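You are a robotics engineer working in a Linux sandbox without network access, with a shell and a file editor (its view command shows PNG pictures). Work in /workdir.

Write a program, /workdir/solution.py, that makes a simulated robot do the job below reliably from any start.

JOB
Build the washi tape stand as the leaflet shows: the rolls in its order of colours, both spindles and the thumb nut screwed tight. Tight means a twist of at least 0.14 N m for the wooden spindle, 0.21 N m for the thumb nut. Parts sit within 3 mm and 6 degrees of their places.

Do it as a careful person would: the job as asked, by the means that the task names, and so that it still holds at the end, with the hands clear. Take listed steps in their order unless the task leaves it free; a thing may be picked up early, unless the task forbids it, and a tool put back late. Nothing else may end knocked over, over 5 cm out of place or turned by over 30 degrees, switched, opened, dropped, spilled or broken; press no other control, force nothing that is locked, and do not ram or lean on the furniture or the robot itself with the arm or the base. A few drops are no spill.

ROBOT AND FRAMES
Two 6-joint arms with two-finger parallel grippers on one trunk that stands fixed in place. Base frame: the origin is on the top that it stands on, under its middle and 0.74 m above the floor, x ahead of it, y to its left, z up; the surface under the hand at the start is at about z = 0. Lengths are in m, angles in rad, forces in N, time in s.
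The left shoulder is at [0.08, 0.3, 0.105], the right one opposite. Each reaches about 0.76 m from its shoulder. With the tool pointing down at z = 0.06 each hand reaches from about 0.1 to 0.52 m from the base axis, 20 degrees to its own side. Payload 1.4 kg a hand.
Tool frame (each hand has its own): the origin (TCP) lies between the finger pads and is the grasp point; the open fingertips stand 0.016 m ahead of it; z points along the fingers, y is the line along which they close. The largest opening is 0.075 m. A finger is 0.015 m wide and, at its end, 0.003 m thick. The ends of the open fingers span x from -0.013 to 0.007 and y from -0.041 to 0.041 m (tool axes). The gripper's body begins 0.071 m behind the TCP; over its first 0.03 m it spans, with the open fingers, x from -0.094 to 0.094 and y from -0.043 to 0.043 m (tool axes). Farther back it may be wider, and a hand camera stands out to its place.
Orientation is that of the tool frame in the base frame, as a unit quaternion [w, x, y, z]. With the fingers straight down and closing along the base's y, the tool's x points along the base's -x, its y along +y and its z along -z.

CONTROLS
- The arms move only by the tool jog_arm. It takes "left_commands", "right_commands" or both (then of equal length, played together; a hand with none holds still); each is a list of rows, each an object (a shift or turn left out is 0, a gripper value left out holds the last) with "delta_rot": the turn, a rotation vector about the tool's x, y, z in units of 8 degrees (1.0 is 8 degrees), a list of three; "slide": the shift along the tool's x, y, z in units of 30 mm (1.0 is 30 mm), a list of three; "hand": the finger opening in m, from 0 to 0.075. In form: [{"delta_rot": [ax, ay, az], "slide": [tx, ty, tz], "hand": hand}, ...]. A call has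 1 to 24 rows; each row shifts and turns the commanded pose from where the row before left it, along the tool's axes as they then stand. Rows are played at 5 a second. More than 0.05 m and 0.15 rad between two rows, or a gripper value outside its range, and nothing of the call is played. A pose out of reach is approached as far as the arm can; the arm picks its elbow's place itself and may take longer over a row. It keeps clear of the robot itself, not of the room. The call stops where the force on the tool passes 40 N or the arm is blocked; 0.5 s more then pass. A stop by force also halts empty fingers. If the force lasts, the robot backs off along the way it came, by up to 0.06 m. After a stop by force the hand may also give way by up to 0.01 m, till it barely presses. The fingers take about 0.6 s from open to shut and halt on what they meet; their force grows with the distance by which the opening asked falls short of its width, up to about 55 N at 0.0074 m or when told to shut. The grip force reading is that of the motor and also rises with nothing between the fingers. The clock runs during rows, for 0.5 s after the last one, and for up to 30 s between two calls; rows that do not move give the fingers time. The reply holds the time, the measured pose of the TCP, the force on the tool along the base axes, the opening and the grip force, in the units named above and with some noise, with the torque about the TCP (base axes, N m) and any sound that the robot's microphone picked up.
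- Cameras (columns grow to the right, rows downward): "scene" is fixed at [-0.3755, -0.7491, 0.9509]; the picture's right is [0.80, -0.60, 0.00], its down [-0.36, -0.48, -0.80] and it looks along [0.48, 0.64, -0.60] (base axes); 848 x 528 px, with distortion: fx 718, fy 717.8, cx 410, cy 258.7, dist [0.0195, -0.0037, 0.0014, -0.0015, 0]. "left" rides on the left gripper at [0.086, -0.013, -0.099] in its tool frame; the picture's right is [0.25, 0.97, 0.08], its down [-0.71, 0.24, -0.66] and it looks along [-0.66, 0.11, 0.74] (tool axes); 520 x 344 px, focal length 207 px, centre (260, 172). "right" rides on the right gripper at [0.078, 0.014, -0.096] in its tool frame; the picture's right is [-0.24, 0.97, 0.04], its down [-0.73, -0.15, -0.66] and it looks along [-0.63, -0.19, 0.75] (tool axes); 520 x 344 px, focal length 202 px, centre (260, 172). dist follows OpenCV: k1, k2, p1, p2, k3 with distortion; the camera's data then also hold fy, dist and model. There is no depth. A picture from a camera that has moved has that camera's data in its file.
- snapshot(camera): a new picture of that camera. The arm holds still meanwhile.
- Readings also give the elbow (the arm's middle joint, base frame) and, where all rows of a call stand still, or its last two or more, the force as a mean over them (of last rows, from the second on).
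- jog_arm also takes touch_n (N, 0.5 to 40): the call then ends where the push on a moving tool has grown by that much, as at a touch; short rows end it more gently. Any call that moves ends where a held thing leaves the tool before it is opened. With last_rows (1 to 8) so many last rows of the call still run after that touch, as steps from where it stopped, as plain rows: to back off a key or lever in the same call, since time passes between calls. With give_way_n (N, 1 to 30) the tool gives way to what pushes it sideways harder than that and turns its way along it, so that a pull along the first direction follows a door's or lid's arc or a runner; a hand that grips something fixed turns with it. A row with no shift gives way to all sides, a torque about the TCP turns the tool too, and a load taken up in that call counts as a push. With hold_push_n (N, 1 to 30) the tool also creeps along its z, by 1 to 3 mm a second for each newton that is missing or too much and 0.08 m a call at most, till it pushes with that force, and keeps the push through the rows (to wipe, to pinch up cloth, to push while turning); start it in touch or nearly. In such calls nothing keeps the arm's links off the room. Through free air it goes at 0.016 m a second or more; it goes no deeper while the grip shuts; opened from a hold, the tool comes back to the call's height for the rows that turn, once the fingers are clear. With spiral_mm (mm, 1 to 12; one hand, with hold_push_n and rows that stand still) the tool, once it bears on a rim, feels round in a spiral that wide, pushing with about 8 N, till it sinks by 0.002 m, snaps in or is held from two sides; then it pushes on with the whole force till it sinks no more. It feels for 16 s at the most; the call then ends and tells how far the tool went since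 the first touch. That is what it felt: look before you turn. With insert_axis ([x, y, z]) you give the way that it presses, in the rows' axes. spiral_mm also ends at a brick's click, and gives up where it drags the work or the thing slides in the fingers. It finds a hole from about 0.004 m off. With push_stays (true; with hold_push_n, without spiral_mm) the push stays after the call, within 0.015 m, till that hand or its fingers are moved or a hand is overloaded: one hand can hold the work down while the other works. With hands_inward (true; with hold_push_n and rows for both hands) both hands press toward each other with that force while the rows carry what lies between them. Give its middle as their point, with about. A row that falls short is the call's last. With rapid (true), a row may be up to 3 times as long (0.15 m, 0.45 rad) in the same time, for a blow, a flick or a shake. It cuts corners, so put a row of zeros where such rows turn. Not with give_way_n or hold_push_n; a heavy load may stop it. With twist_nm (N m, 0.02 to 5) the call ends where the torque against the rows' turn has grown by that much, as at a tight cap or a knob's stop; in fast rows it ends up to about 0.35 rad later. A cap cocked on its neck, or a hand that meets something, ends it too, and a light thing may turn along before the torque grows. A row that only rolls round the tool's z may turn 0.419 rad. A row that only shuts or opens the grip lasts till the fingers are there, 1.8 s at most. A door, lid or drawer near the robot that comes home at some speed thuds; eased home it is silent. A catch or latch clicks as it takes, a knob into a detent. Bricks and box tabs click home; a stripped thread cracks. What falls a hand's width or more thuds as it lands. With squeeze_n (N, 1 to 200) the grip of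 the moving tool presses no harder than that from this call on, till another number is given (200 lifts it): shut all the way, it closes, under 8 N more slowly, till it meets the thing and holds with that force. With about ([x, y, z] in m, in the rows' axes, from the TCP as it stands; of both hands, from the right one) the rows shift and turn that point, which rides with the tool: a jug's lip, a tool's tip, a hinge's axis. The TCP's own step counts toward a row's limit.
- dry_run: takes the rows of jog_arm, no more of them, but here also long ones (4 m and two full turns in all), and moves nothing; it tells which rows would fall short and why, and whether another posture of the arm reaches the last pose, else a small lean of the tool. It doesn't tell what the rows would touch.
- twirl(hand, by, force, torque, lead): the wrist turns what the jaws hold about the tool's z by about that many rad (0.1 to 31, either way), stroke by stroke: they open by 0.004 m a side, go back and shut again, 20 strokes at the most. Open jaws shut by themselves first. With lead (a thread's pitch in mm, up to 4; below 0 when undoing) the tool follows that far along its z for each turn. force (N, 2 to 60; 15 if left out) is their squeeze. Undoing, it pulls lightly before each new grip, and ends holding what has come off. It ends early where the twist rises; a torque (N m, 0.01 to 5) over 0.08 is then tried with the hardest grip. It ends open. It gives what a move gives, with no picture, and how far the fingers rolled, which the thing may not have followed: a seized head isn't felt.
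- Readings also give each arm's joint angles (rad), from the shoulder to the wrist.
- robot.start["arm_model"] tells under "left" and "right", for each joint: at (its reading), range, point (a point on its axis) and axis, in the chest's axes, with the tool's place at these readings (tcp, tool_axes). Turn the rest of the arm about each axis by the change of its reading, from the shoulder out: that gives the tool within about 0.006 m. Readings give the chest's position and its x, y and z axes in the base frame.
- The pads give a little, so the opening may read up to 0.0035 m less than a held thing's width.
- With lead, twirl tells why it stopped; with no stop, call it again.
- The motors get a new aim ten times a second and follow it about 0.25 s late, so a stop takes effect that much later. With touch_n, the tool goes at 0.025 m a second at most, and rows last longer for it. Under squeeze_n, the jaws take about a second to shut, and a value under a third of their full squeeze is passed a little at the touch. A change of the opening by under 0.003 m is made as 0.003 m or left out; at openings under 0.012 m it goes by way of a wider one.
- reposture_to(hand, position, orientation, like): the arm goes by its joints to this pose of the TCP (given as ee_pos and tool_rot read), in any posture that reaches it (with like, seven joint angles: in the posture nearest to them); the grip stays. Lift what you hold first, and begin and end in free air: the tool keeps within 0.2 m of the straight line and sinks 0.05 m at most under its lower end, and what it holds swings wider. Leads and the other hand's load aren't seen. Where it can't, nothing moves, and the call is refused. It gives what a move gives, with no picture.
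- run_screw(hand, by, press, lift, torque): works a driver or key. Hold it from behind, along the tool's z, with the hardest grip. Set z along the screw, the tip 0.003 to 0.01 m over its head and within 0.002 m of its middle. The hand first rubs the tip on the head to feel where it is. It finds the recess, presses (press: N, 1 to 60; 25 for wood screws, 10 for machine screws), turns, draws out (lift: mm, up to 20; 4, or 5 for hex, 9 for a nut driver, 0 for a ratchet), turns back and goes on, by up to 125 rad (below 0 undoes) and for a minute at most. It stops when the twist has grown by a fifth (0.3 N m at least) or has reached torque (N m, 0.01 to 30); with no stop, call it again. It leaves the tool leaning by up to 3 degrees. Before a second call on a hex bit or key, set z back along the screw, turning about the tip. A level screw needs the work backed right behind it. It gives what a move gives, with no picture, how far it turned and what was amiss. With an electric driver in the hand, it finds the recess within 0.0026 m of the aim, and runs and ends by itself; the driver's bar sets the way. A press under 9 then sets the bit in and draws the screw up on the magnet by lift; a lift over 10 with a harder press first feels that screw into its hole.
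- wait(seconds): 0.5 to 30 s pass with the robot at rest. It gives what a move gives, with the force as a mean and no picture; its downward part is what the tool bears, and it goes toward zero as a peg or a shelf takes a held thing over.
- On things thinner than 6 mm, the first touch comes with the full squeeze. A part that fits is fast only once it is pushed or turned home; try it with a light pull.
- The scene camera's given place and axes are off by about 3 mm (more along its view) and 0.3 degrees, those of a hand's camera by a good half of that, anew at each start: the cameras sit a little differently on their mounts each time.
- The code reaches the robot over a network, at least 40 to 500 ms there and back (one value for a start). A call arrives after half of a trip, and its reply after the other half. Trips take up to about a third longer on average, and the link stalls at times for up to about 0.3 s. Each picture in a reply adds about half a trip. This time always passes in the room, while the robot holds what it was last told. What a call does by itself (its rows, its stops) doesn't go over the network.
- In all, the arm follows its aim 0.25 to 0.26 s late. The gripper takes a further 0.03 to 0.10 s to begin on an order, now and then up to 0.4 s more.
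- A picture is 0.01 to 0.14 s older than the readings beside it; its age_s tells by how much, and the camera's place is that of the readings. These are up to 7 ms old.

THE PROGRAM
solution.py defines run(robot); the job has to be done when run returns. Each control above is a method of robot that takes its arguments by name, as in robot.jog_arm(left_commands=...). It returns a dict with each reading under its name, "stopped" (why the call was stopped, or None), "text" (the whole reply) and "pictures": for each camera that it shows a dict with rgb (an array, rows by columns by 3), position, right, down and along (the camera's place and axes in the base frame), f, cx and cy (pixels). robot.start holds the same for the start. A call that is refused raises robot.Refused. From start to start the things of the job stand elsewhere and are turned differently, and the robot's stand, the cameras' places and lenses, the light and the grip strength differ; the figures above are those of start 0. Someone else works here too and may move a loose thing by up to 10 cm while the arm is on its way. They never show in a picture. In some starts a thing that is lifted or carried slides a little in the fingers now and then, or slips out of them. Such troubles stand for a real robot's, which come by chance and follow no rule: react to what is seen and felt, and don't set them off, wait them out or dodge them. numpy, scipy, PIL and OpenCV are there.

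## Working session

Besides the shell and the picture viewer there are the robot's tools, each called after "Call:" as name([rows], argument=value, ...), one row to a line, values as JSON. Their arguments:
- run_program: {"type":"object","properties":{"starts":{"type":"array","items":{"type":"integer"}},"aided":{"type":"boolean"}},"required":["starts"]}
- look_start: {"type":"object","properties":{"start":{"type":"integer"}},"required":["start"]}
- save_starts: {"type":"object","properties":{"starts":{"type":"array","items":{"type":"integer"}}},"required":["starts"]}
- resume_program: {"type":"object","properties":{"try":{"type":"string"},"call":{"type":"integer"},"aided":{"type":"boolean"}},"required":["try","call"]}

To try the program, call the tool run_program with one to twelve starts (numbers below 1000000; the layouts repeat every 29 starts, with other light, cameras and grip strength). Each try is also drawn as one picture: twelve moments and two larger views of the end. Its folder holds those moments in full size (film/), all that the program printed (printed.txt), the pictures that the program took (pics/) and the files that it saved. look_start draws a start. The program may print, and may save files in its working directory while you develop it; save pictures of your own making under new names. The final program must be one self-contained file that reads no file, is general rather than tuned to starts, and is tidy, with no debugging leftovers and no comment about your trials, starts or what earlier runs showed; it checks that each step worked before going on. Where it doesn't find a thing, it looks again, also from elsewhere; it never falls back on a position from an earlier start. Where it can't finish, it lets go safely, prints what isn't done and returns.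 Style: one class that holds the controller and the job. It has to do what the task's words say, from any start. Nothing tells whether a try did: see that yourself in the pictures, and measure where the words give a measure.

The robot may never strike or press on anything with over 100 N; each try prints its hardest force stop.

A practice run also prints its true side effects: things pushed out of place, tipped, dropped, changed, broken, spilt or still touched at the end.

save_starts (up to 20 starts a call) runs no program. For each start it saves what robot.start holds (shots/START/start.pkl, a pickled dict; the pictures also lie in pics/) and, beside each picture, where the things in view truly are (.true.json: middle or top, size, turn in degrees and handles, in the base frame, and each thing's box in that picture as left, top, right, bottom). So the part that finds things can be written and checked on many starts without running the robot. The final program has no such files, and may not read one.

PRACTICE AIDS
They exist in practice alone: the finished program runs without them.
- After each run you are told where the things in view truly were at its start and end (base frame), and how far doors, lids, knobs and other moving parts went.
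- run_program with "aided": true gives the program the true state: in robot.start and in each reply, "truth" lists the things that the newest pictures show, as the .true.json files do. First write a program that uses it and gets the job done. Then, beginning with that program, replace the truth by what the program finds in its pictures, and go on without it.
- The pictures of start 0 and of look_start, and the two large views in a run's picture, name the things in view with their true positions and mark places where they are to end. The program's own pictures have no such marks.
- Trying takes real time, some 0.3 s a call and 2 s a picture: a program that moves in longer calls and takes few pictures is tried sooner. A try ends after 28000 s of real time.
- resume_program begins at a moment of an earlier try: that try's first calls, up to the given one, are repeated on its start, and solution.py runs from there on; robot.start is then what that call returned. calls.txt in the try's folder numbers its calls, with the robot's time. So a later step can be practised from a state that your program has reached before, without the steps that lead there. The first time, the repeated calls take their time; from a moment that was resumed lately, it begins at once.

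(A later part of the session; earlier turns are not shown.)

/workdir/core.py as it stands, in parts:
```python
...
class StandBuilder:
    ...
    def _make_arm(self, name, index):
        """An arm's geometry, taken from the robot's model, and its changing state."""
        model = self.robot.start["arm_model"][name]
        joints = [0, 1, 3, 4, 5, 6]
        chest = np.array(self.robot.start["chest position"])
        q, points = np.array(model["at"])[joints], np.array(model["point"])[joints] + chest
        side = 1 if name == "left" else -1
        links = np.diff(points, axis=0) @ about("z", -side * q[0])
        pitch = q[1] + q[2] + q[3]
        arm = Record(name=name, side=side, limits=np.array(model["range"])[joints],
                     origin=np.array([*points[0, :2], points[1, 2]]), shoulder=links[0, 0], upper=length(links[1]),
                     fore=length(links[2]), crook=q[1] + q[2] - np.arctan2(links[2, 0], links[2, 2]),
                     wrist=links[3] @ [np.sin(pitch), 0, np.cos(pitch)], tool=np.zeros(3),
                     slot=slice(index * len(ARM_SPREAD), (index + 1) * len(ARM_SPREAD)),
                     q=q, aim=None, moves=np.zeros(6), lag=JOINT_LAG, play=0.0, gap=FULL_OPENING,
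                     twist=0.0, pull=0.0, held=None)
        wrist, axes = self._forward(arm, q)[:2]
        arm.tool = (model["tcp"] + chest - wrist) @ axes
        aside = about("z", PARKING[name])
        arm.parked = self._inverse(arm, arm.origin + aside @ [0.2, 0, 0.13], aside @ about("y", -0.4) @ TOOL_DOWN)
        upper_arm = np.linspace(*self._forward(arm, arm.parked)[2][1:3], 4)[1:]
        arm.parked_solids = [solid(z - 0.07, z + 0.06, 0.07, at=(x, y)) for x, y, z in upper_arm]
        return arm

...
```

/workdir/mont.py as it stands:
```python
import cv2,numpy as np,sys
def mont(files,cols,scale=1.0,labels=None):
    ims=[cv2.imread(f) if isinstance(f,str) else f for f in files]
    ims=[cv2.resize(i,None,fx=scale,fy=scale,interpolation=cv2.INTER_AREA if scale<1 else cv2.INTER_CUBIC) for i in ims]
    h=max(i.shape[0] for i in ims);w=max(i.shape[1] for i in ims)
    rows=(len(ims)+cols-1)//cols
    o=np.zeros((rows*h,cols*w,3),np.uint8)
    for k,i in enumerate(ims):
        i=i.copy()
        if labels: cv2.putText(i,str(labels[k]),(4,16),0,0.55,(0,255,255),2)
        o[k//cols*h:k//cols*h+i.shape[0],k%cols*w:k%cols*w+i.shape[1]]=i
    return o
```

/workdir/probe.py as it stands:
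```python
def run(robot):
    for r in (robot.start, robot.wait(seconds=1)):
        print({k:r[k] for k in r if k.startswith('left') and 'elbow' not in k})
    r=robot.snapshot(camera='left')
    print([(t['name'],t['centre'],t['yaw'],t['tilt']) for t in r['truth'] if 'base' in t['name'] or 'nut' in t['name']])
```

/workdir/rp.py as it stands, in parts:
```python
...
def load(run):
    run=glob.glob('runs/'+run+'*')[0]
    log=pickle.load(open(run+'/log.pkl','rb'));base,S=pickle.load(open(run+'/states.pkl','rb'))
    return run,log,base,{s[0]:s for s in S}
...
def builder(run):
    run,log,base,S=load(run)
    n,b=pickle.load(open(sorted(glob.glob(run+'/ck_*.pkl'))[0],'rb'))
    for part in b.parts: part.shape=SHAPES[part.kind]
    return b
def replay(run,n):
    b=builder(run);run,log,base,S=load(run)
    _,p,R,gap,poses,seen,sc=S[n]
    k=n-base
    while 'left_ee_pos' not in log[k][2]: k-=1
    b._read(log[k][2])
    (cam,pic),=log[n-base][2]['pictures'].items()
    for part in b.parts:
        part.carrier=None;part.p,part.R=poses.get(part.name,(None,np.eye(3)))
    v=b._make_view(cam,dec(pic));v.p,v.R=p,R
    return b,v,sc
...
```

```bash
cd /workdir && sed -n '/def _tighten/,/the job/p' src/h_mount.py; sed -n '/STEP thumb/,$p' runs/044_start529/out.txt | cut -c1-200 | tail -42
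```

```text
    def _tighten(self, stroke):
        """Lean on a snug part with the hardest grip. Tells whether it bears well over the twist that counts as tight.

        The twist is read with the joints' friction and some noise in it, hence the margins.
        """
        arm, needed, readings = stroke.arm, stroke.part.seat.twist, []
        self._wind(stroke, stroke.angle / 2 - 0.3)
        self._seize(arm, stroke.part, 200)
        for angle in stroke.angle / 2 + np.linspace(-0.25, 0.3, 10):
            self._wind(stroke, angle, 0.1, 0.002)
            readings.append(arm.twist)
            if readings[-1] > needed + 0.24 or sum(readings[-3:]) / 3 > needed + 0.15:
                self.say('tightened', np.array(readings)) #D
                return True
        self.say('not tightened', np.array(readings)) #D
        return False

    def _screw_down(self, part):
        """Turn a started part stroke by stroke until it is tight."""
        stroke = self._plan_strokes(part)
        arm = stroke.arm
        self._make_way_for(arm)
        angle = self._wound(stroke)
        away = length(self._tool(arm)[0] - self._stroke_pose(stroke, angle)[0])
        if away > 0.012 or not -0.4 < angle < stroke.angle + 0.4:
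            q = self._joints_for(arm, *self._stroke_pose(stroke, stroke.angle / 2))
            self._travel(arm, self._raised(arm, q, 0.03), part.opening)
            self._look(arm, part)
            self._glide(arm, *self._stroke_pose(stroke, stroke.angle / 2))
        for _ in range(int(2 * np.pi * (THREAD_LENGTH / THREAD_PITCH + 5) / stroke.angle)):
            self._wind(stroke, 0)
            self._add_doubt(part, [0, 0, 0.0004, 0, 0, 0])
            self._look(arm, part)
            self._settle(arm, self._stroke_pose(stroke, self._wound(stroke))[0], (0.003, 0.002, 0.003))
            nearly_down = part.p[2] < part.seat.z + 0.002
            self._seize(arm, part, 28)
            try:
                self._wind(stroke, stroke.angle, 0.13 if nearly_down else 0.27, 0.001, twist_nm=0.18)
                snug = arm.twist > 0.17
            except RuntimeError as e: #D
                self.say('stop', str(e)[26:120]) #D
                snug = True #D
            except RuntimeError:
                snug = True
            part.p[2] = max(part.p[2] - THREAD_PITCH * self._wound(stroke) / (2 * np.pi), part.seat.z)
            self.say('stroke', _, self._wound(stroke), 'z', part.p[2] * 1e3, 'twist', arm.twist, arm.force, self.true(part)) #D
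            self._grip(arm, part.opening)
            if snug:
                tight = self._tighten(stroke)
                self._grip(arm, part.opening)
                self._add_doubt(self.base, [0.002, 0.002, 0, 0, 0, 0.03])
                if tight and part.p[2] < part.seat.z + 0.003:
                    return
        raise RuntimeError(f"the {part.name} does not get tight")

    # ---------------------------------------------------------------- the job
#547 807s == STEP thumb nut
#547 807s plan thumb nut left cost 2.18 0.28 1.84 tilt -0.00 0 via None
#549 809s  look 5 base 0.98 ((purple 0.39))
#551 810s  look 3 base 0.87 ()
#556 816s seized 26.40 [-1.2 -0.0 19.3] [-0.4 0.4 1.2]
#559 819s  look 6 base 0.94 () held 0.93 [-0.8 0.1 20.4] [-1.5 0.1]
#561 821s  look 6 base 0.91 () held 0.94 [-0.9 -0.1 20.4] [-1.9 0.2]
#562 822s lined up 1 ([0.0 0.0 104.1] [-0.23 0.47])
#563 822s first ([0.9 0.2 97.8] [0.78 -0.16]) [-0.9 2.6 1.1]
#565 831s push 3.00 36 0.00 sunk 0.90 ([2.2 1.6 96.9] [-0.89 0.55]) [2.3 -2.2 0.9] 0.01
#567 841s push 4.00 22 -4.19 sunk 1.20 ([0.9 1.0 95.7] [-0.21 0.29]) [0.3 -2.1 3.9] 0.06
#568 842s push -7.00 1 0.00 sunk -0.28 ([-0.4 1.2 95.9] [-0.07 0.21]) [0.7 1.4 -9.1] 0.01
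#569 843s screw left -0.00 240.00
#571 847s  look 6 base 0.92 ()
#573 853s stroke 0 4.18 z 97.20 twist 0.01 [-0.3 -0.9 2.2] (T [305.0 165.0 88.0] -14 0)
#576 858s  look 6 base 0.92 ()
#578 864s stroke 1 4.18 z 96.32 twist 0.06 [1.7 0.2 0.9] (T [305.0 165.0 87.0] 108 0)
#581 868s  look 6 base 0.91 ()
#583 874s stroke 2 4.18 z 95.72 twist 0.04 [2.2 -1.8 0.6] (T [305.0 165.0 86.0] -132 0)
#586 879s  look 6 base 0.91 ()
#588 885s stroke 3 4.17 z 95.02 twist 0.06 [1.6 -0.9 1.3] (T [305.0 165.0 86.0] -11 0)
#591 890s  look 6 base 0.93 ()
#593 895s stroke 4 4.18 z 94.27 twist 0.09 [-0.2 -0.4 1.9] (T [305.0 165.0 85.0] 108 0)
#596 900s  look 7 base 0.90 ()
#599 910s stroke 5 4.17 z 93.47 twist 0.05 [0.7 1.7 0.0] (T [305.0 165.0 84.0] -131 0)
#602 915s  look 6 base 0.91 ()
#602 915s settle 0 [2.2 2.5 -0.3]
#606 927s stroke 6 4.17 z 92.83 twist 0.04 [2.6 0.0 -0.3] (T [305.0 165.0 84.0] -11 0)
#609 932s  look 8 base 0.90 ()
#612 942s stroke 7 4.17 z 92.50 twist 0.07 [1.6 -0.5 -0.6] (T [305.0 165.0 83.0] 110 0)
#615 946s  look 6 base 0.91 ()
#615 946s settle 0 [2.8 1.4 -0.7]
#617 950s stop stopped in row 3 (left hand): the torque grew by the amount asked; the commanded pose is now t
#617 950s stroke 8 0.16 z 92.50 twist -0.05 [-0.3 -1.2 2.0] (T [305.0 165.0 83.0] 99 0)
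#625 959s tightened [0.21 0.29 0.37 0.39 0.49]
#628 960s  look 4 base 0.95 ()
#628 960s MOUNTED thumb nut [0.9 -0.6 93.2] (T [305.0 165.0 83.0] 86 0) (T [305.0 165.0 -9.0] 17 0)
The stand is built.
MEM 296 CPU 98
```

Call:
resume_program(try="043_start529", call=630, aided=true)

```text
start 529: the program ran to its end; ended at 935 s after 2 calls; force stops 0; side effects: none; picture: runs/050_start529/film.png
truly, at the start (base frame, m): iron stand base middle [0.305, 0.164, 0.042], turned 18.0 degrees; brass tube middle [0.329, 0.023, 0.023], turned -75.0 degrees; red dotty washi roll middle [0.478, 0.035, -0.002], turned -79.0 degrees; orange dotty washi roll middle [0.281, 0.08, -0.002], turned 114.0 degrees; yellow dotty washi roll middle [0.132, 0.217, -0.002], turned 94.0 degrees; green dotty washi roll middle [0.367, 0.057, -0.002], turned -163.0 degrees; teal dotty washi roll middle [0.122, -0.002, -0.002], turned -18.0 degrees; blue dotty washi roll middle [0.467, 0.189, -0.002], turned 21.0 degrees; purple dotty washi roll middle [0.161, -0.089, -0.002], turned -73.0 degrees; pink dotty washi roll middle [0.407, -0.138, -0.002], turned -137.0 degrees; keeper bar middle [0.308, 0.375, -0.004], turned -28.0 degrees; wooden spindle middle [0.21, 0.006, 0.005], turned 92.0 degrees; wooden spindle middle [0.412, -0.071, 0.005], turned 6.0 degrees; thumb nut middle [0.423, 0.067, -0.002], turned 33.0 degrees; brass press cap middle [0.394, -0.308, -0.003], turned 139.0 degrees; brass press cap middle [0.358, -0.257, -0.003], turned 133.0 degrees
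truly, at the end (base frame, m): iron stand base middle [0.306, 0.164, 0.042], turned -5.0 degrees; brass tube middle [0.306, 0.164, 0.041], turned -34.0 degrees; red dotty washi roll middle [0.258, 0.169, 0.016], turned -98.0 degrees; orange dotty washi roll middle [0.258, 0.169, 0.031], turned 163.0 degrees; yellow dotty washi roll middle [0.258, 0.169, 0.046], turned -74.0 degrees; green dotty washi roll middle [0.258, 0.169, 0.061], turned 142.0 degrees; teal dotty washi roll middle [0.353, 0.159, 0.016], turned -107.0 degrees; blue dotty washi roll middle [0.353, 0.159, 0.031], turned 81.0 degrees; purple dotty washi roll middle [0.353, 0.159, 0.046], turned -55.0 degrees; pink dotty washi roll middle [0.353, 0.159, 0.061], turned -121.0 degrees; keeper bar middle [0.305, 0.164, 0.078], turned -5.0 degrees; wooden spindle middle [0.353, 0.16, 0.045], turned 153.0 degrees; wooden spindle middle [0.258, 0.168, 0.045], turned -88.0 degrees; thumb nut middle [0.306, 0.164, 0.09], turned 12.0 degrees; pink disc charm middle [0.253, -0.385, -0.005], turned -44.0 degrees; plaque back middle [0.32, -0.416, 0.018], turned -92.0 degrees
{'left_ee_pos': [0.3064, 0.1651, 0.0985], 'left_tool_rot': [-0.011, 0.12, 0.993, 0.002], 'left_wrist_force': [-0.2, 0.8, 0.0], 'left_mean force': [-1.09, 0.9, 0.32], 'left_moment': [0.0, 0.01, -0.01], 'left_finger_gap': 0.0414, 'left_finger_force': 0.1, 'left_joint angles': [0.464, 0.222, 0.0, 1.688, 1.255, 1.567, 0.223], "left joints allow a turn about the tool's z of": [2.269, -1.92]}
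{'left_ee_pos': [0.3065, 0.1652, 0.0985], 'left_tool_rot': [-0.011, 0.121, 0.993, 0.002], 'left_wrist_force': [0.3, 0.0, 0.6], 'left_mean force': [-0.63, 0.68, -0.3], 'left_moment': [0.0, -0.05, 0.04], 'left_finger_gap': 0.0414, 'left_finger_force': 0.0, 'left_joint angles': [0.464, 0.222, 0.0, 1.688, 1.255, 1.567, 0.222]}
[('iron stand base', [0.306, 0.164, 0.042], -5.0, 0), ('thumb nut', [0.306, 0.164, 0.09], 12.0, 0)]
```

Call:
resume_program(try="043_start529", call=628, aided=true)

```text
start 529: the program ran to its end; ended at 933 s after 2 calls; force stops 0; side effects: washi bar is still touched; washi nut is still touched; picture: runs/051_start529/film.png
truly, at the start (base frame, m): iron stand base middle [0.305, 0.164, 0.042], turned 18.0 degrees; brass tube middle [0.329, 0.023, 0.023], turned -75.0 degrees; red dotty washi roll middle [0.478, 0.035, -0.002], turned -79.0 degrees; orange dotty washi roll middle [0.281, 0.08, -0.002], turned 114.0 degrees; yellow dotty washi roll middle [0.132, 0.217, -0.002], turned 94.0 degrees; green dotty washi roll middle [0.367, 0.057, -0.002], turned -163.0 degrees; teal dotty washi roll middle [0.122, -0.002, -0.002], turned -18.0 degrees; blue dotty washi roll middle [0.467, 0.189, -0.002], turned 21.0 degrees; purple dotty washi roll middle [0.161, -0.089, -0.002], turned -73.0 degrees; pink dotty washi roll middle [0.407, -0.138, -0.002], turned -137.0 degrees; keeper bar middle [0.308, 0.375, -0.004], turned -28.0 degrees; wooden spindle middle [0.21, 0.006, 0.005], turned 92.0 degrees; wooden spindle middle [0.412, -0.071, 0.005], turned 6.0 degrees; thumb nut middle [0.423, 0.067, -0.002], turned 33.0 degrees; brass press cap middle [0.394, -0.308, -0.003], turned 139.0 degrees; brass press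 cap middle [0.358, -0.257, -0.003], turned 133.0 degrees
truly, at the end (base frame, m): iron stand base middle [0.306, 0.164, 0.042], turned -5.0 degrees; brass tube middle [0.306, 0.164, 0.041], turned -34.0 degrees; red dotty washi roll middle [0.258, 0.169, 0.016], turned -98.0 degrees; orange dotty washi roll middle [0.258, 0.169, 0.031], turned 163.0 degrees; yellow dotty washi roll middle [0.258, 0.169, 0.046], turned -74.0 degrees; green dotty washi roll middle [0.258, 0.169, 0.061], turned 142.0 degrees; teal dotty washi roll middle [0.353, 0.159, 0.016], turned -107.0 degrees; blue dotty washi roll middle [0.353, 0.159, 0.031], turned 81.0 degrees; purple dotty washi roll middle [0.353, 0.159, 0.046], turned -55.0 degrees; pink dotty washi roll middle [0.353, 0.159, 0.061], turned -121.0 degrees; keeper bar middle [0.305, 0.164, 0.078], turned -5.0 degrees; wooden spindle middle [0.353, 0.16, 0.045], turned 153.0 degrees; wooden spindle middle [0.258, 0.168, 0.045], turned -88.0 degrees; thumb nut middle [0.306, 0.164, 0.09], turned 12.0 degrees; pink disc charm middle [0.253, -0.385, -0.005], turned -44.0 degrees; plaque back middle [0.32, -0.416, 0.018], turned -92.0 degrees
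{'left_ee_pos': [0.3072, 0.1659, 0.0986], 'left_tool_rot': [-0.013, 0.078, 0.997, 0.004], 'left_wrist_force': [0.3, 0.6, 0.3], 'left_mean force': [-0.68, 0.17, 0.06], 'left_moment': [-0.14, 0.07, 0.36], 'left_finger_gap': 0.0274, 'left_finger_force': 58.8, 'left_joint angles': [0.452, 0.223, 0.0, 1.686, 1.258, 1.571, 0.295], "left joints allow a turn about the tool's z of": [2.443, -1.745]}
{'left_ee_pos': [0.3072, 0.1659, 0.0986], 'left_tool_rot': [-0.013, 0.078, 0.997, 0.004], 'left_wrist_force': [1.5, 0.7, 0.9], 'left_mean force': [0.49, 1.31, 0.01], 'left_moment': [-0.12, -0.01, 0.4], 'left_finger_gap': 0.0272, 'left_finger_force': 59.1, 'left_joint angles': [0.452, 0.223, 0.0, 1.686, 1.258, 1.571, 0.295]}
[('iron stand base', [0.306, 0.164, 0.042], -5.0, 0), ('thumb nut', [0.306, 0.164, 0.09], 12.0, 0)]
```

```bash
cd /workdir && export OMP_NUM_THREADS=1 OPENBLAS_NUM_THREADS=1 && cat > nt.py <<'E'
import glob,re,sys,numpy as np
out=[]
for f in sorted(glob.glob('runs/'+sys.argv[1]+'*/out.txt')):
    t=open(f).read()
    if 'MOUNTED thumb' not in t: continue
    L=t[t.index('STEP thumb'):].split('\n')
    S=[l for l in L if ' stroke ' in l];M=[l for l in L if 'MOUNTED' in l][0];T=[l for l in L if 'tightened' in l]
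    y=lambda l:int(re.findall(r'\(T \[[^\]]*\] (-?\d+) \d+\)',l)[0])
    try:
        w=np.degrees(float(S[-1].split()[4]));turned=(y(S[-2])-y(S[-1])+20)%360-20
        out.append('%s slip%4.0f then%3d %s%s'%(f[5:8]+f[14:17],w-turned,(y(S[-1])-y(M)+180)%360-180,T[-1].split('tightened')[1].replace('0.',''),'*'*(len(T)-1)))
    except Exception as e: pass
for a,b in zip(out[::2],out[1::2]+['']): print(a.ljust(62),b)
E
python3 nt.py '0[34]'; cat > th.py <<'E'
from rp import *
for run in sys.argv[1:]:
    d,log,base,S=load(run);t=open(d+'/out.txt').read();t=t[t.rindex(' screw '):]
    import re;n0=int(re.findall(r'#(\d+)',t)[0]);b=builder(run);off=None;o=[]
    side=t.split()[1]
    for n in range(n0-1,base+len(log)):
        name,k,r=log[n-base]
        if name=='snapshot' and n in S:
            off=S[n][1][2]-list(r['pictures'].values())[0]['position'][2];o.append('| nut %.1f'%(S[n][4]['thumb nut'][0][2]*1e3-92.5))
        elif off is not None and side+'_ee_pos' in r: o.append('%s%.1f'%('g' if r[side+'_finger_gap']<.03 else 'o',(r[side+'_ee_pos'][2]+off-.016-.0925)*1e3))
    print(run,' '.join(o))
E
python3 th.py 045_start527 045_start536
```

```text
031145 slip  10 then 16  [23 23 28 34 42 55]                   031149 slip  15 then 11  [29 30 40 35 22 22 30 36 44]
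031180 slip  -1 then 13  [14 19 29 38 34 41]                   031185 slip  13 then 13  [23 28 20 36 28 34 42 48]
031188 slip  -2 then 10  [21 33 44 49]                         031200 slip  -1 then  4  [24 36 46]*
031201 slip   2 then 19  [16 24 27 27 25 38 40 39]             031202 slip  -2 then  9  [25 31 41 56]
032217 slip  -2 then  3  [11 29 39 40]                         032222 slip  11 then 11  [20 25 42 36 44]
032223 slip  -4 then 13  [19 24 28 09 28 26 34 35 42]          032224 slip  12 then 13  [27 24 38 34 46]
032225 slip  16 then 15  [32 25 26 28 16 23 29 37 41 47]       032226 slip  -4 then  8  [23 24 37 20 17 25 28 47]
032227 slip  -0 then 17  [22 20 22 29 39 40]                   036207 slip  12 then  5  [26 21 22 38 43 57]
036225 slip  -0 then 14  [22 38 32 24 15 10 27 36 40 45]       036230 slip  -1 then 14  [30 27 32 33 35 32 28 31 36 41]
036231 slip  -0 then 12  [19 11 18 23 31 38 43]                036232 slip  12 then 13  [17 36 39 27 45]
036304 slip   0 then 15  [20 29 23 14 15 22 28 33 41 47]       036315 slip  13 then 17  [20 24 28 34 41 50]
037240 slip   3 then 16  [22 21 30 36 41 42]                   037241 slip  -1 then 16  [14 22 23 32 42 46]
037243 slip  11 then 14  [16 26 24 25 35 37 47]                037245 slip   5 then 12  [14 32 26 36 45]
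037249 slip  -1 then 13  [16 25 22 22 18 24 31 38 44]          037250 slip   5 then  7  [20 28 46]
037306 slip -32 then 16  [12 19 24 40 42 56]*********************** 038407 slip  -0 then 15  [15 23 22 15 08 27 28 31 38 40]
038408 slip   2 then 14  [19 32 35 38 43]                      038409 slip  -0 then 15  [15 22 35 33 37 43]
038411 slip  -0 then  7  [28 37 47]                            038412 slip  -1 then 15  [19 24 27 30 34 38 41]
038413 slip  -1 then 10  [19 28 36 54]                         038418 slip  -1 then 14  [32 25 35 39 40]
038421 slip  -1 then  1  [22 50]*                              039416 slip -18 then  2  [22 39 50]*
039425 slip  11 then 13  [18 31 33 32 51]                      039426 slip  -6 then  1  [22 29 48]*
039427 slip  12 then 12  [21 31 22 39 51]                      039429 slip  12 then 11  [03 28 29 29 35 45]
039430 slip  -1 then  7  [25 35 36 37]                         039432 slip   0 then 10  [23 36 43 59]
041451 slip   0 then 14  [20 31 27 35 47]                      041452 slip -17 then  0  [23 31 41 50]*
041453 slip -27 then  0  [36 37 36]*                           041455 slip  11 then 14  [16 17 30 34 46]
041456 slip  12 then 11  [27 24 44 39 40]                      042450 slip  10 then 19  [11 13 16 29 34 43 47]
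042458 slip  12 then 15  [30 24 32 33 41 48]                   042459 slip   0 then 17  [18 19 23 30 35 41 39]
042460 slip  11 then 18  [17 23 25 30 36 38 53]                042461 slip  -2 then 13  [22 25 32 38 47]
042462 slip  -1 then 12  [30 28 36 42 44]                      042463 slip  -1 then 18  [11 18 29 28 32 37 42]
042479 slip   0 then 13  [21 23 27 38 37 43]                   044522 slip  -1 then 12  [07 27 22 29 33 35 43]
044529 slip  -2 then 13  [21 29 37 39 49]                      044530 slip  12 then 15  [16 18 31 27 35 37 43]
044531 slip  -2 then 10  [25 34 37 41]                         044532 slip  12 then 14  [20 17 10 11 22 27 33 39 47]
044533 slip  -0 then 14  [08 29 33 32 33 41 40]                044534 slip  11 then 10  [06 22 29 46]
044535 slip  11 then 13  [14 26 26 32 41 52]                   045527 slip  11 then 17  [06 19 14 14 35 22 29 33 42 47]
045536 slip  -2 then  4  [31 41 49]*                           
045527 slip  11 then 17  [06 19 14 14 35 22 29 33 42 47]       
045_start527 | nut 5.7 g3.7 g2.5 o2.5 o4.2 | nut 5.1 g5.1 g4.1 o3.8 o4.4 | nut 4.5 g4.6 g3.3 o3.3 o2.3 | nut 4.0 g2.2 g1.3 o1.2 o3.7 | nut 3.4 o3.3 g3.6 g2.7 o2.4 o2.3 | nut 2.8 g2.6 g1.2 o1.2 o1.3 | nut 2.2 g0.9 g-0.1 o-0.2 o0.7 | nut 1.5 g0.8 g-0.6 o-0.7 o0.7 | nut 0.9 g0.6 g-1.9 o-1.8 o-2.7 g-3.0 g-2.6 g-3.1 g-2.5 g-2.4 g-3.6 g-3.1 g-3.2 g-2.3 g-2.2 g-2.4 o-2.7 o7.9 | nut 0.7 o143.1
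045_start536 | nut 5.0 g17.2 g20.3 o20.3 o17.4 | nut 4.4 g17.5 g20.9 o20.6 o16.3 | nut 3.7 g16.7 g19.6 o19.7 o16.1 | nut 3.0 g15.6 g18.8 o18.6 o16.3 | nut 2.2 o16.0 g15.2 g18.3 o18.2 o14.9 | nut 1.6 g14.1 g17.5 o17.2 o14.1 | nut 0.9 g14.2 g19.9 g17.7 o17.1 o13.0 | nut 0.1 g12.4 g18.1 g15.7 o15.6 o16.6 g16.8 g16.6 g16.7 g16.7 g17.1 g16.8 g17.1 g17.1 g17.0 g17.1 g17.3 o17.2 o12.4 | nut -0.5 g12.2 g13.1 o13.1 o15.8 g15.8 g15.7 g15.9 g16.1 o16.1 o26.0 | nut -0.3 o131.2
```

```bash
cd /workdir && ls && cat src/h_mount.py
```

```text
__pycache__
bf.py
build.py
c1.py
c2.py
c3.py
c4.py
c5.py
core.py
d1.py
d2.py
d3.py
d4.py
de.py
de2.py
de3.py
dev.py
drop1.py
drop2.py
drop3.py
e1.py
e2.py
e3.py
e4.py
ed.py
f1.py
f2.py
final.py
final_v2.py
flip1.py
full.py
g1.py
g10.py
g11.py
g12.py
g13.py
g14.py
g15.py
g2.py
g3.py
g4.py
g5.py
g6.py
g7.py
g8.py
g9.py
gd.py
gd2.py
gd3.py
gd4.py
gd5.py
jl.py
k1.py
k2.py
k3.py
k4.py
k5.py
k6.py
k7.py
k8.py
lib0.py
lim.py
ln.py
lu.py
mktruth.py
mont.py
mv.py
nt.py
nv.py
o.sh
ov.py
par.sh
pics
plot.py
pm.py
probe.py
q1.py
rp.py
rs.py
rt.py
rt2.py
runs
s.sh
sh.py
shots
sl.py
sl2.py
sl3.py
slide1.py
smoke.py
solution.py
src
src_bak11
st.py
start0
sw.py
t1.py
t2.py
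t247.py
t3.py
t306.py
t408.py
th.py
tmp
tr.py
tx.py
ud.py
ud2.py
ud3.py
ud4.py
ud5.py
ud6.py
ud7.py
v1.py
v2.py
v3.py
v4.py
v5.py
v6.py
vis0.py
w1.py
w2.py
walls.py
walls2.py
x1.py
x2.py
x3.py
x4.py
xs.py

    # ---------------------------------------------------------------- mounting parts

    def _over(self, part, height):
        """The pose on the axis of a part's seat at a height."""
        return self.base.p + self.base.R @ [part.seat.x, 0, height], self.base.R

    def _height(self, part):
        return self._frame(part)[0][2]

    def _off_axis(self, part):
        return length(self._frame(part)[0] - self._over(part, self._height(part))[0])

    def _seat_reaches(self, arm, part, holds, top=None):
        """Like _reaches, for a part on its seat's axis. With a thread, `stroke` tells how far it can then be turned."""
        def down_to(height):
            rise = (top or part.seat.entry + 0.008) - height
            return self._reaches(arm, part, holds, *self._over(part, height), (0, rise))

        if part.kind == "roll":
            # A roll slides the last bit by itself; a longer one only where the hand has no room farther down.
            reach = down_to(max(part.seat.z, 0.03))
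            reach.cost = np.minimum(reach.cost, down_to(max(part.seat.z, 0.048)).cost + 4)
            return reach
        reach = down_to(part.seat.z + 0.004 * (part.kind == "nut"))
        if part.seat.twist:
            ahead = np.array([np.roll(reach.cost, k, 1) for k in range(17)])
            steps = np.cumprod(np.isfinite(ahead), 0).sum(0) - 1
            reach.stroke = steps * TURN_STEP
            cost = 0.3 * reach.cost + 24 / np.maximum(steps, 1) + 12 * (1 + reach.R[..., 2, 2])
            reach.cost = np.where(steps > 3, cost, np.inf)
        return reach

    def _line_up(self, arm, like, offset):
        """Bring the held part just above the top of what it goes onto. Tells whether the base was there."""
        part = arm.held
        entry, play = part.seat.entry, part.seat.play
        self._make_way_for(arm)
        self._travel(arm, self._joints_for(arm, *self._tool_for(arm, *self._over(part, entry + 0.014), like)))
        self._add_doubt(self.base, [0.001, 0.001, 0, 0, 0, 0.01])
        if self._is_gone(self.base, self._check_hold(arm), MATCH):
            return False
        if self._height(part) < entry:
            self._rise(arm, entry + 0.01 - self._height(part))
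            self._check_hold(arm)
        p, R = self._over(part, entry + 0.004)
        self._glide(arm, *self._tool_for(arm, p + offset, R, like))
        self._check_hold(arm, 0.0005)
        for _ in range(7):
            point = self._frame(part)[0]
            joints, axes = self._true_arm(arm, arm.q)[2:]
            arc = np.cross(axes[1], point - joints[1])
            target = self._over(part, entry)[0] + offset + 0.003 * arc / arc[2]
            if not self._nudge(arm, point, target - point, (play, 0.001, play)):
                break
        self.say('lined up', _, self.where(part)) #D
        return True

    def _lower(self, arm, depth):
        """Lower the held part by the shoulder alone, so that the other joints keep it lined up."""
        self._nudge(arm, self._frame(arm.held)[0], -depth * UP, (np.inf, 0, np.inf), free=False)
        self.say('first', self.where(arm.held), arm.force) #D

    def _push(self, arm, depth, radii=(), turn=0.0):
        """Aim the held part, upright, some way below where it is; on the way rub it round in circles, or turn it.

        Gives how far it has sunk.
        """
        part = arm.held
        point = self._frame(part)[0]
        p, R = self._tool_for(arm, point, self.base.R, self._tool(arm)[1])
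        radii = np.r_[np.repeat(radii, 7), 0]
        turns = about("z", np.linspace(0, turn, len(radii) + 1)[1:])
        p, R = point + turns @ (p - point), turns @ R
        on_top = radii.any() and depth > 0 and point[2] > part.seat.entry - 0.005
        way = self._give(arm, self._joints_for(arm, p, R), point) if on_top else UP
        stray = point - self._over(part, point[2])[0]
        p += radii[:, None] * about("z", 0.9 * np.arange(len(radii)))[..., 0] - depth * way
        self._trace(arm, p - unit(stray) * np.clip(length(stray) - 0.0025, 0, 0.002), R, free=False)
        sunk = point[2] - self._height(part) #D
        self.say('push', depth * 1e3, len(radii), turn, 'sunk', sunk * 1e3, self.where(arm.held), arm.force, arm.twist) #D
        return point[2] - self._height(part)

    def _slide_on(self, arm):
        """Lower the lined-up part onto its seat, working it past whatever it catches on. Tells whether it got there."""
        part = arm.held
        self._lower(arm, 0.008)
        rubs = 0
        caught = self._height(part) > part.seat.entry - 0.0025
        while self._height(part) > part.seat.clear:
            if caught:
                rubs += 1
                if rubs > (2 if self._height(part) > part.seat.entry - 0.004 else 5):
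                    return False
                self._push(arm, 0.0025, np.array([0.0015, 0.0025, 0.0035, 0.0015]) * (1 if rubs % 2 else 1.5))
            caught = self._push(arm, 0.006) < 0.003
            if self._off_axis(part) > 0.008:
                return False
        heights = np.arange(part.seat.z - 0.001, max(self._height(part), part.seat.z), 0.002)
        p, R = self._tool_for(arm, self._frame(part)[0] * [1, 1, 0], self.base.R, self._tool(arm)[1])
        room = self._clearance(arm, self._joints_for(arm, p + np.outer(heights, UP), R), arm.gap, spare=[part])[1]
        lowest = heights[np.argmax(room >= min(0.001, room[-1]))] if part.kind == "roll" else heights[0]
        self._glide(arm, p + lowest * UP, R, free=False, pace=0.008)
        self.say('down', lowest * 1e3, self.where(part), arm.force) #D
        for _ in range(3):
            if self._height(part) > lowest + 0.004:
                self._push(arm, 0.006, (0.002,))
        self._check_hold(arm)
        p, R = self._frame(part)
        highest = p[2] + BAR_HALF[0] * abs(R[2, 0]) * (part.kind == "bar")
        self.say('checked', self.where(part), highest * 1e3) #D
        return highest < lowest + max(0.007, part.shape.height / 4) and self._off_axis(part) < 0.005

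    def _start_thread(self, arm, stroke):
        """Turn the lined-up part onto its thread. Tells whether it then holds against a light pull."""
        self._lower(arm, 0.007)
        self._push(arm, 0.003, (0.002, 0.004, 0.006, 0.004, 0.002))
        self._push(arm, 0.004, (0.002, 0.002, 0), -stroke)
        return self._is_fast(arm)

    def _is_fast(self, arm, radii=()):
        """Whether the held part withstands a pull that is too light to lift the base."""
        risen = 0.0
        for pull in (0.007, 0.009, 0.011):
            risen -= self._push(arm, -pull, radii)
            if risen > 0.0045 or arm.pull > 4:
                break
        return risen <= 0.0045

    def _leave_on_seat(self, arm):
        part = arm.held
        self._let_go(arm)
        self._seat(part, part.seat.z + THREAD_LENGTH * bool(part.seat.twist))

    def _lift_off(self, arm):
        """Lift the held part clear of its seat by light pulls, or leave it there if it does not come."""
        while arm.held and self._height(arm.held) < arm.held.seat.entry + 0.005:
            if self._is_fast(arm) and self._is_fast(arm, (0.002,)):
                self._leave_on_seat(arm)

    def _put_on(self, part):
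        """Fetch a part and leave it on its seat, or on the first turn of its thread."""
        arm = self._fetch(part)
        for attempt in range(16):
            reach = self._seat_reaches(arm, part, None, part.seat.entry)
            if np.isinf(reach.cost.min()):
                raise RuntimeError(f"the {part.name} sits badly in the jaws")
            best = 0, reach.cost.argmin()
            offset = 0.001 * np.sqrt(max(attempt - 1, 0)) * about("z", 2.4 * attempt)[:, 0]
            if not self._line_up(arm, reach.R[best], offset):
                self._rise(arm, max(ABOVE_ALL - self._height(part), 0.005))
                self._find_again(self.base)
            elif self._start_thread(arm, reach.stroke[best]) if part.seat.twist else self._slide_on(arm):
                self._leave_on_seat(arm)
            else:
                self._lift_off(arm)
            if not arm.held:
                return
        raise RuntimeError(f"the {part.name} does not go on")

    def _plan_strokes(self, part):
        """Choose the arm, the grasp and the angle of the strokes with which a part is screwed down."""
        holds, top = self._holds(part), part.seat.z + THREAD_LENGTH
        reaches = [(arm, self._seat_reaches(arm, part, holds, top)) for arm in self.arms.values()]
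        arm, reach = min(reaches, key=lambda pair: pair[1].cost.min() + 2 * (pair[0] is not self.busy))
        if np.isinf(reach.cost.min()):
            raise RuntimeError(f"no hand can turn the {part.name}")
        best = np.unravel_index(reach.cost.argmin(), reach.cost.shape)
        self.say('screw', arm.name, np.degrees(TILTS[best[0]]), np.degrees(reach.stroke[best])) #D
        return Record(arm=arm, part=part, hold=holds[0][best[0]], R=reach.R[best], angle=reach.stroke[best])

    def _wound(self, stroke):
        """How far through a stroke the hand is."""
        turn = heading(stroke.R[:, 1]) - heading(self._tool(stroke.arm)[1][:, 1])
        return stroke.angle / 2 + wrap(turn - stroke.angle / 2)

    def _stroke_pose(self, stroke, angle):
        R = about("z", -angle) @ stroke.R
        return self._frame(stroke.part)[0] - R @ stroke.hold, R

    def _wind(self, stroke, end, step=0.27, sink=0.0, **options):
        """Swing the hand round a part's axis up to an angle of its stroke."""
        start = self._wound(stroke)
        p, R = self._stroke_pose(stroke, np.linspace(start, end, int(abs(end - start) / step) + 2)[1:])
        self._trace(stroke.arm, p - sink * UP, R, rapid=step > 0.14, free=not sink, **options)

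    def _tighten(self, stroke):
        """Lean on a snug part with the hardest grip. Tells whether it bears well over the twist that counts as tight.

        The twist is read with the joints' friction and some noise in it, hence the margins.
        """
        arm, needed, readings = stroke.arm, stroke.part.seat.twist, []
        self._wind(stroke, stroke.angle / 2 - 0.3)
        self._seize(arm, stroke.part, 200)
        for angle in stroke.angle / 2 + np.linspace(-0.25, 0.3, 10):
            self._wind(stroke, angle, 0.1, 0.002)
            readings.append(arm.twist)
            if readings[-1] > needed + 0.24 or sum(readings[-3:]) / 3 > needed + 0.15:
                self.say('tightened', np.array(readings)) #D
                return True
        self.say('not tightened', np.array(readings)) #D
        return False

    def _screw_down(self, part):
        """Turn a started part stroke by stroke until it is tight."""
        stroke = self._plan_strokes(part)
        arm = stroke.arm
        self._make_way_for(arm)
        angle = self._wound(stroke)
        away = length(self._tool(arm)[0] - self._stroke_pose(stroke, angle)[0])
        if away > 0.012 or not -0.4 < angle < stroke.angle + 0.4:
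            q = self._joints_for(arm, *self._stroke_pose(stroke, stroke.angle / 2))
            self._travel(arm, self._raised(arm, q, 0.03), part.opening)
            self._look(arm, part)
            self._glide(arm, *self._stroke_pose(stroke, stroke.angle / 2))
        for _ in range(int(2 * np.pi * (THREAD_LENGTH / THREAD_PITCH + 5) / stroke.angle)):
            self._wind(stroke, 0)
            self._add_doubt(part, [0, 0, 0.0004, 0, 0, 0])
            self._look(arm, part)
            self._settle(arm, self._stroke_pose(stroke, self._wound(stroke))[0], (0.003, 0.002, 0.003))
            nearly_down = part.p[2] < part.seat.z + 0.002
            self._seize(arm, part, 28)
            try:
                self._wind(stroke, stroke.angle, 0.13 if nearly_down else 0.27, 0.001, twist_nm=0.18)
                snug = arm.twist > 0.17
            except RuntimeError as e: #D
                self.say('stop', str(e)[26:120]) #D
                snug = True #D
            except RuntimeError:
                snug = True
            part.p[2] = max(part.p[2] - THREAD_PITCH * self._wound(stroke) / (2 * np.pi), part.seat.z)
            self.say('stroke', _, self._wound(stroke), 'z', part.p[2] * 1e3, 'twist', arm.twist, arm.force, self.true(part)) #D
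            self._grip(arm, part.opening)
            if snug:
                tight = self._tighten(stroke)
                self._grip(arm, part.opening)
                self._add_doubt(self.base, [0.002, 0.002, 0, 0, 0, 0.03])
                if tight and part.p[2] < part.seat.z + 0.003:
                    return
        raise RuntimeError(f"the {part.name} does not get tight")

    # ---------------------------------------------------------------- the job

    def _mount(self, part):
        """Do one step of the leaflet, from whatever state the part is in."""
        self.handled = part
        self._find_missing(part)
        if part.carrier is not self.base:
            self._put_on(part)
        if part.seat.twist:
            self._screw_down(part)
        arm = self.busy
        self._withdraw(arm)
        if self._is_gone(part, self._look(arm, part)) and part.misses:
            raise RuntimeError(f"the {part.name} is not on its seat")
        self.say('MOUNTED', part.name, part.p * 1e3, self.true(part), self.true(self.base)) #D

    def _recover(self):
        """After a setback, get the hands empty and clear, and mark the part last handled to be looked for again."""
        part = self.handled
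        arm = part.carrier if self._is_arm(part.carrier) else self.busy
        if arm.held and self._feels(arm, part):
            self._make_way_for(arm)
            if self.base.p is not None and self._off_axis(part) < 0.02:
                self._lift_off(arm)
        if arm.held and self._feels(arm, part):
            self._put_aside(arm)
        part.misses = 2
        if arm.held:
            self._let_go(arm)
        else:
            self._grip(arm, max(min(arm.gap, FULL_OPENING), part.opening))
        self._withdraw(arm)

    def _do_step(self, part):
        """Mount a part, and try anew after each of the first few setbacks."""
        self.setbacks, self.false_alarms = 0, set()
        self.checkpoint(part.name) #D
        while True:
            try:
                if self.setbacks:
                    self._recover()
                return self._mount(part)
            except (RuntimeError, ValueError, self.robot.Refused):
                self.setback() #D
                self.setbacks += 1
                if self.setbacks > 7:
                    raise

    def _stand_down(self):
        """Leave both hands empty and clear of the work."""
        for arm in self.arms.values():
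            for _ in range(3):
                with suppress(RuntimeError, ValueError, self.robot.Refused):
                    if arm.held or (self.to_do and arm is self.busy):
                        self._recover()
                    self._park(arm)
                    break

    def build(self):
        """Do the whole job, and say what is left undone if it cannot be finished."""
        try:
            self._survey()
            while self.to_do:
                self._do_step(self.to_do[0])
                del self.to_do[0]
            print("The stand is built.")
        except Exception as trouble:
            self.setback() #D
            print(f"Gave up: {trouble}. Not mounted, or not tight: {', '.join(part.name for part in self.to_do)}.")
        self._stand_down()


def run(robot):
    StandBuilder(robot).build()
```

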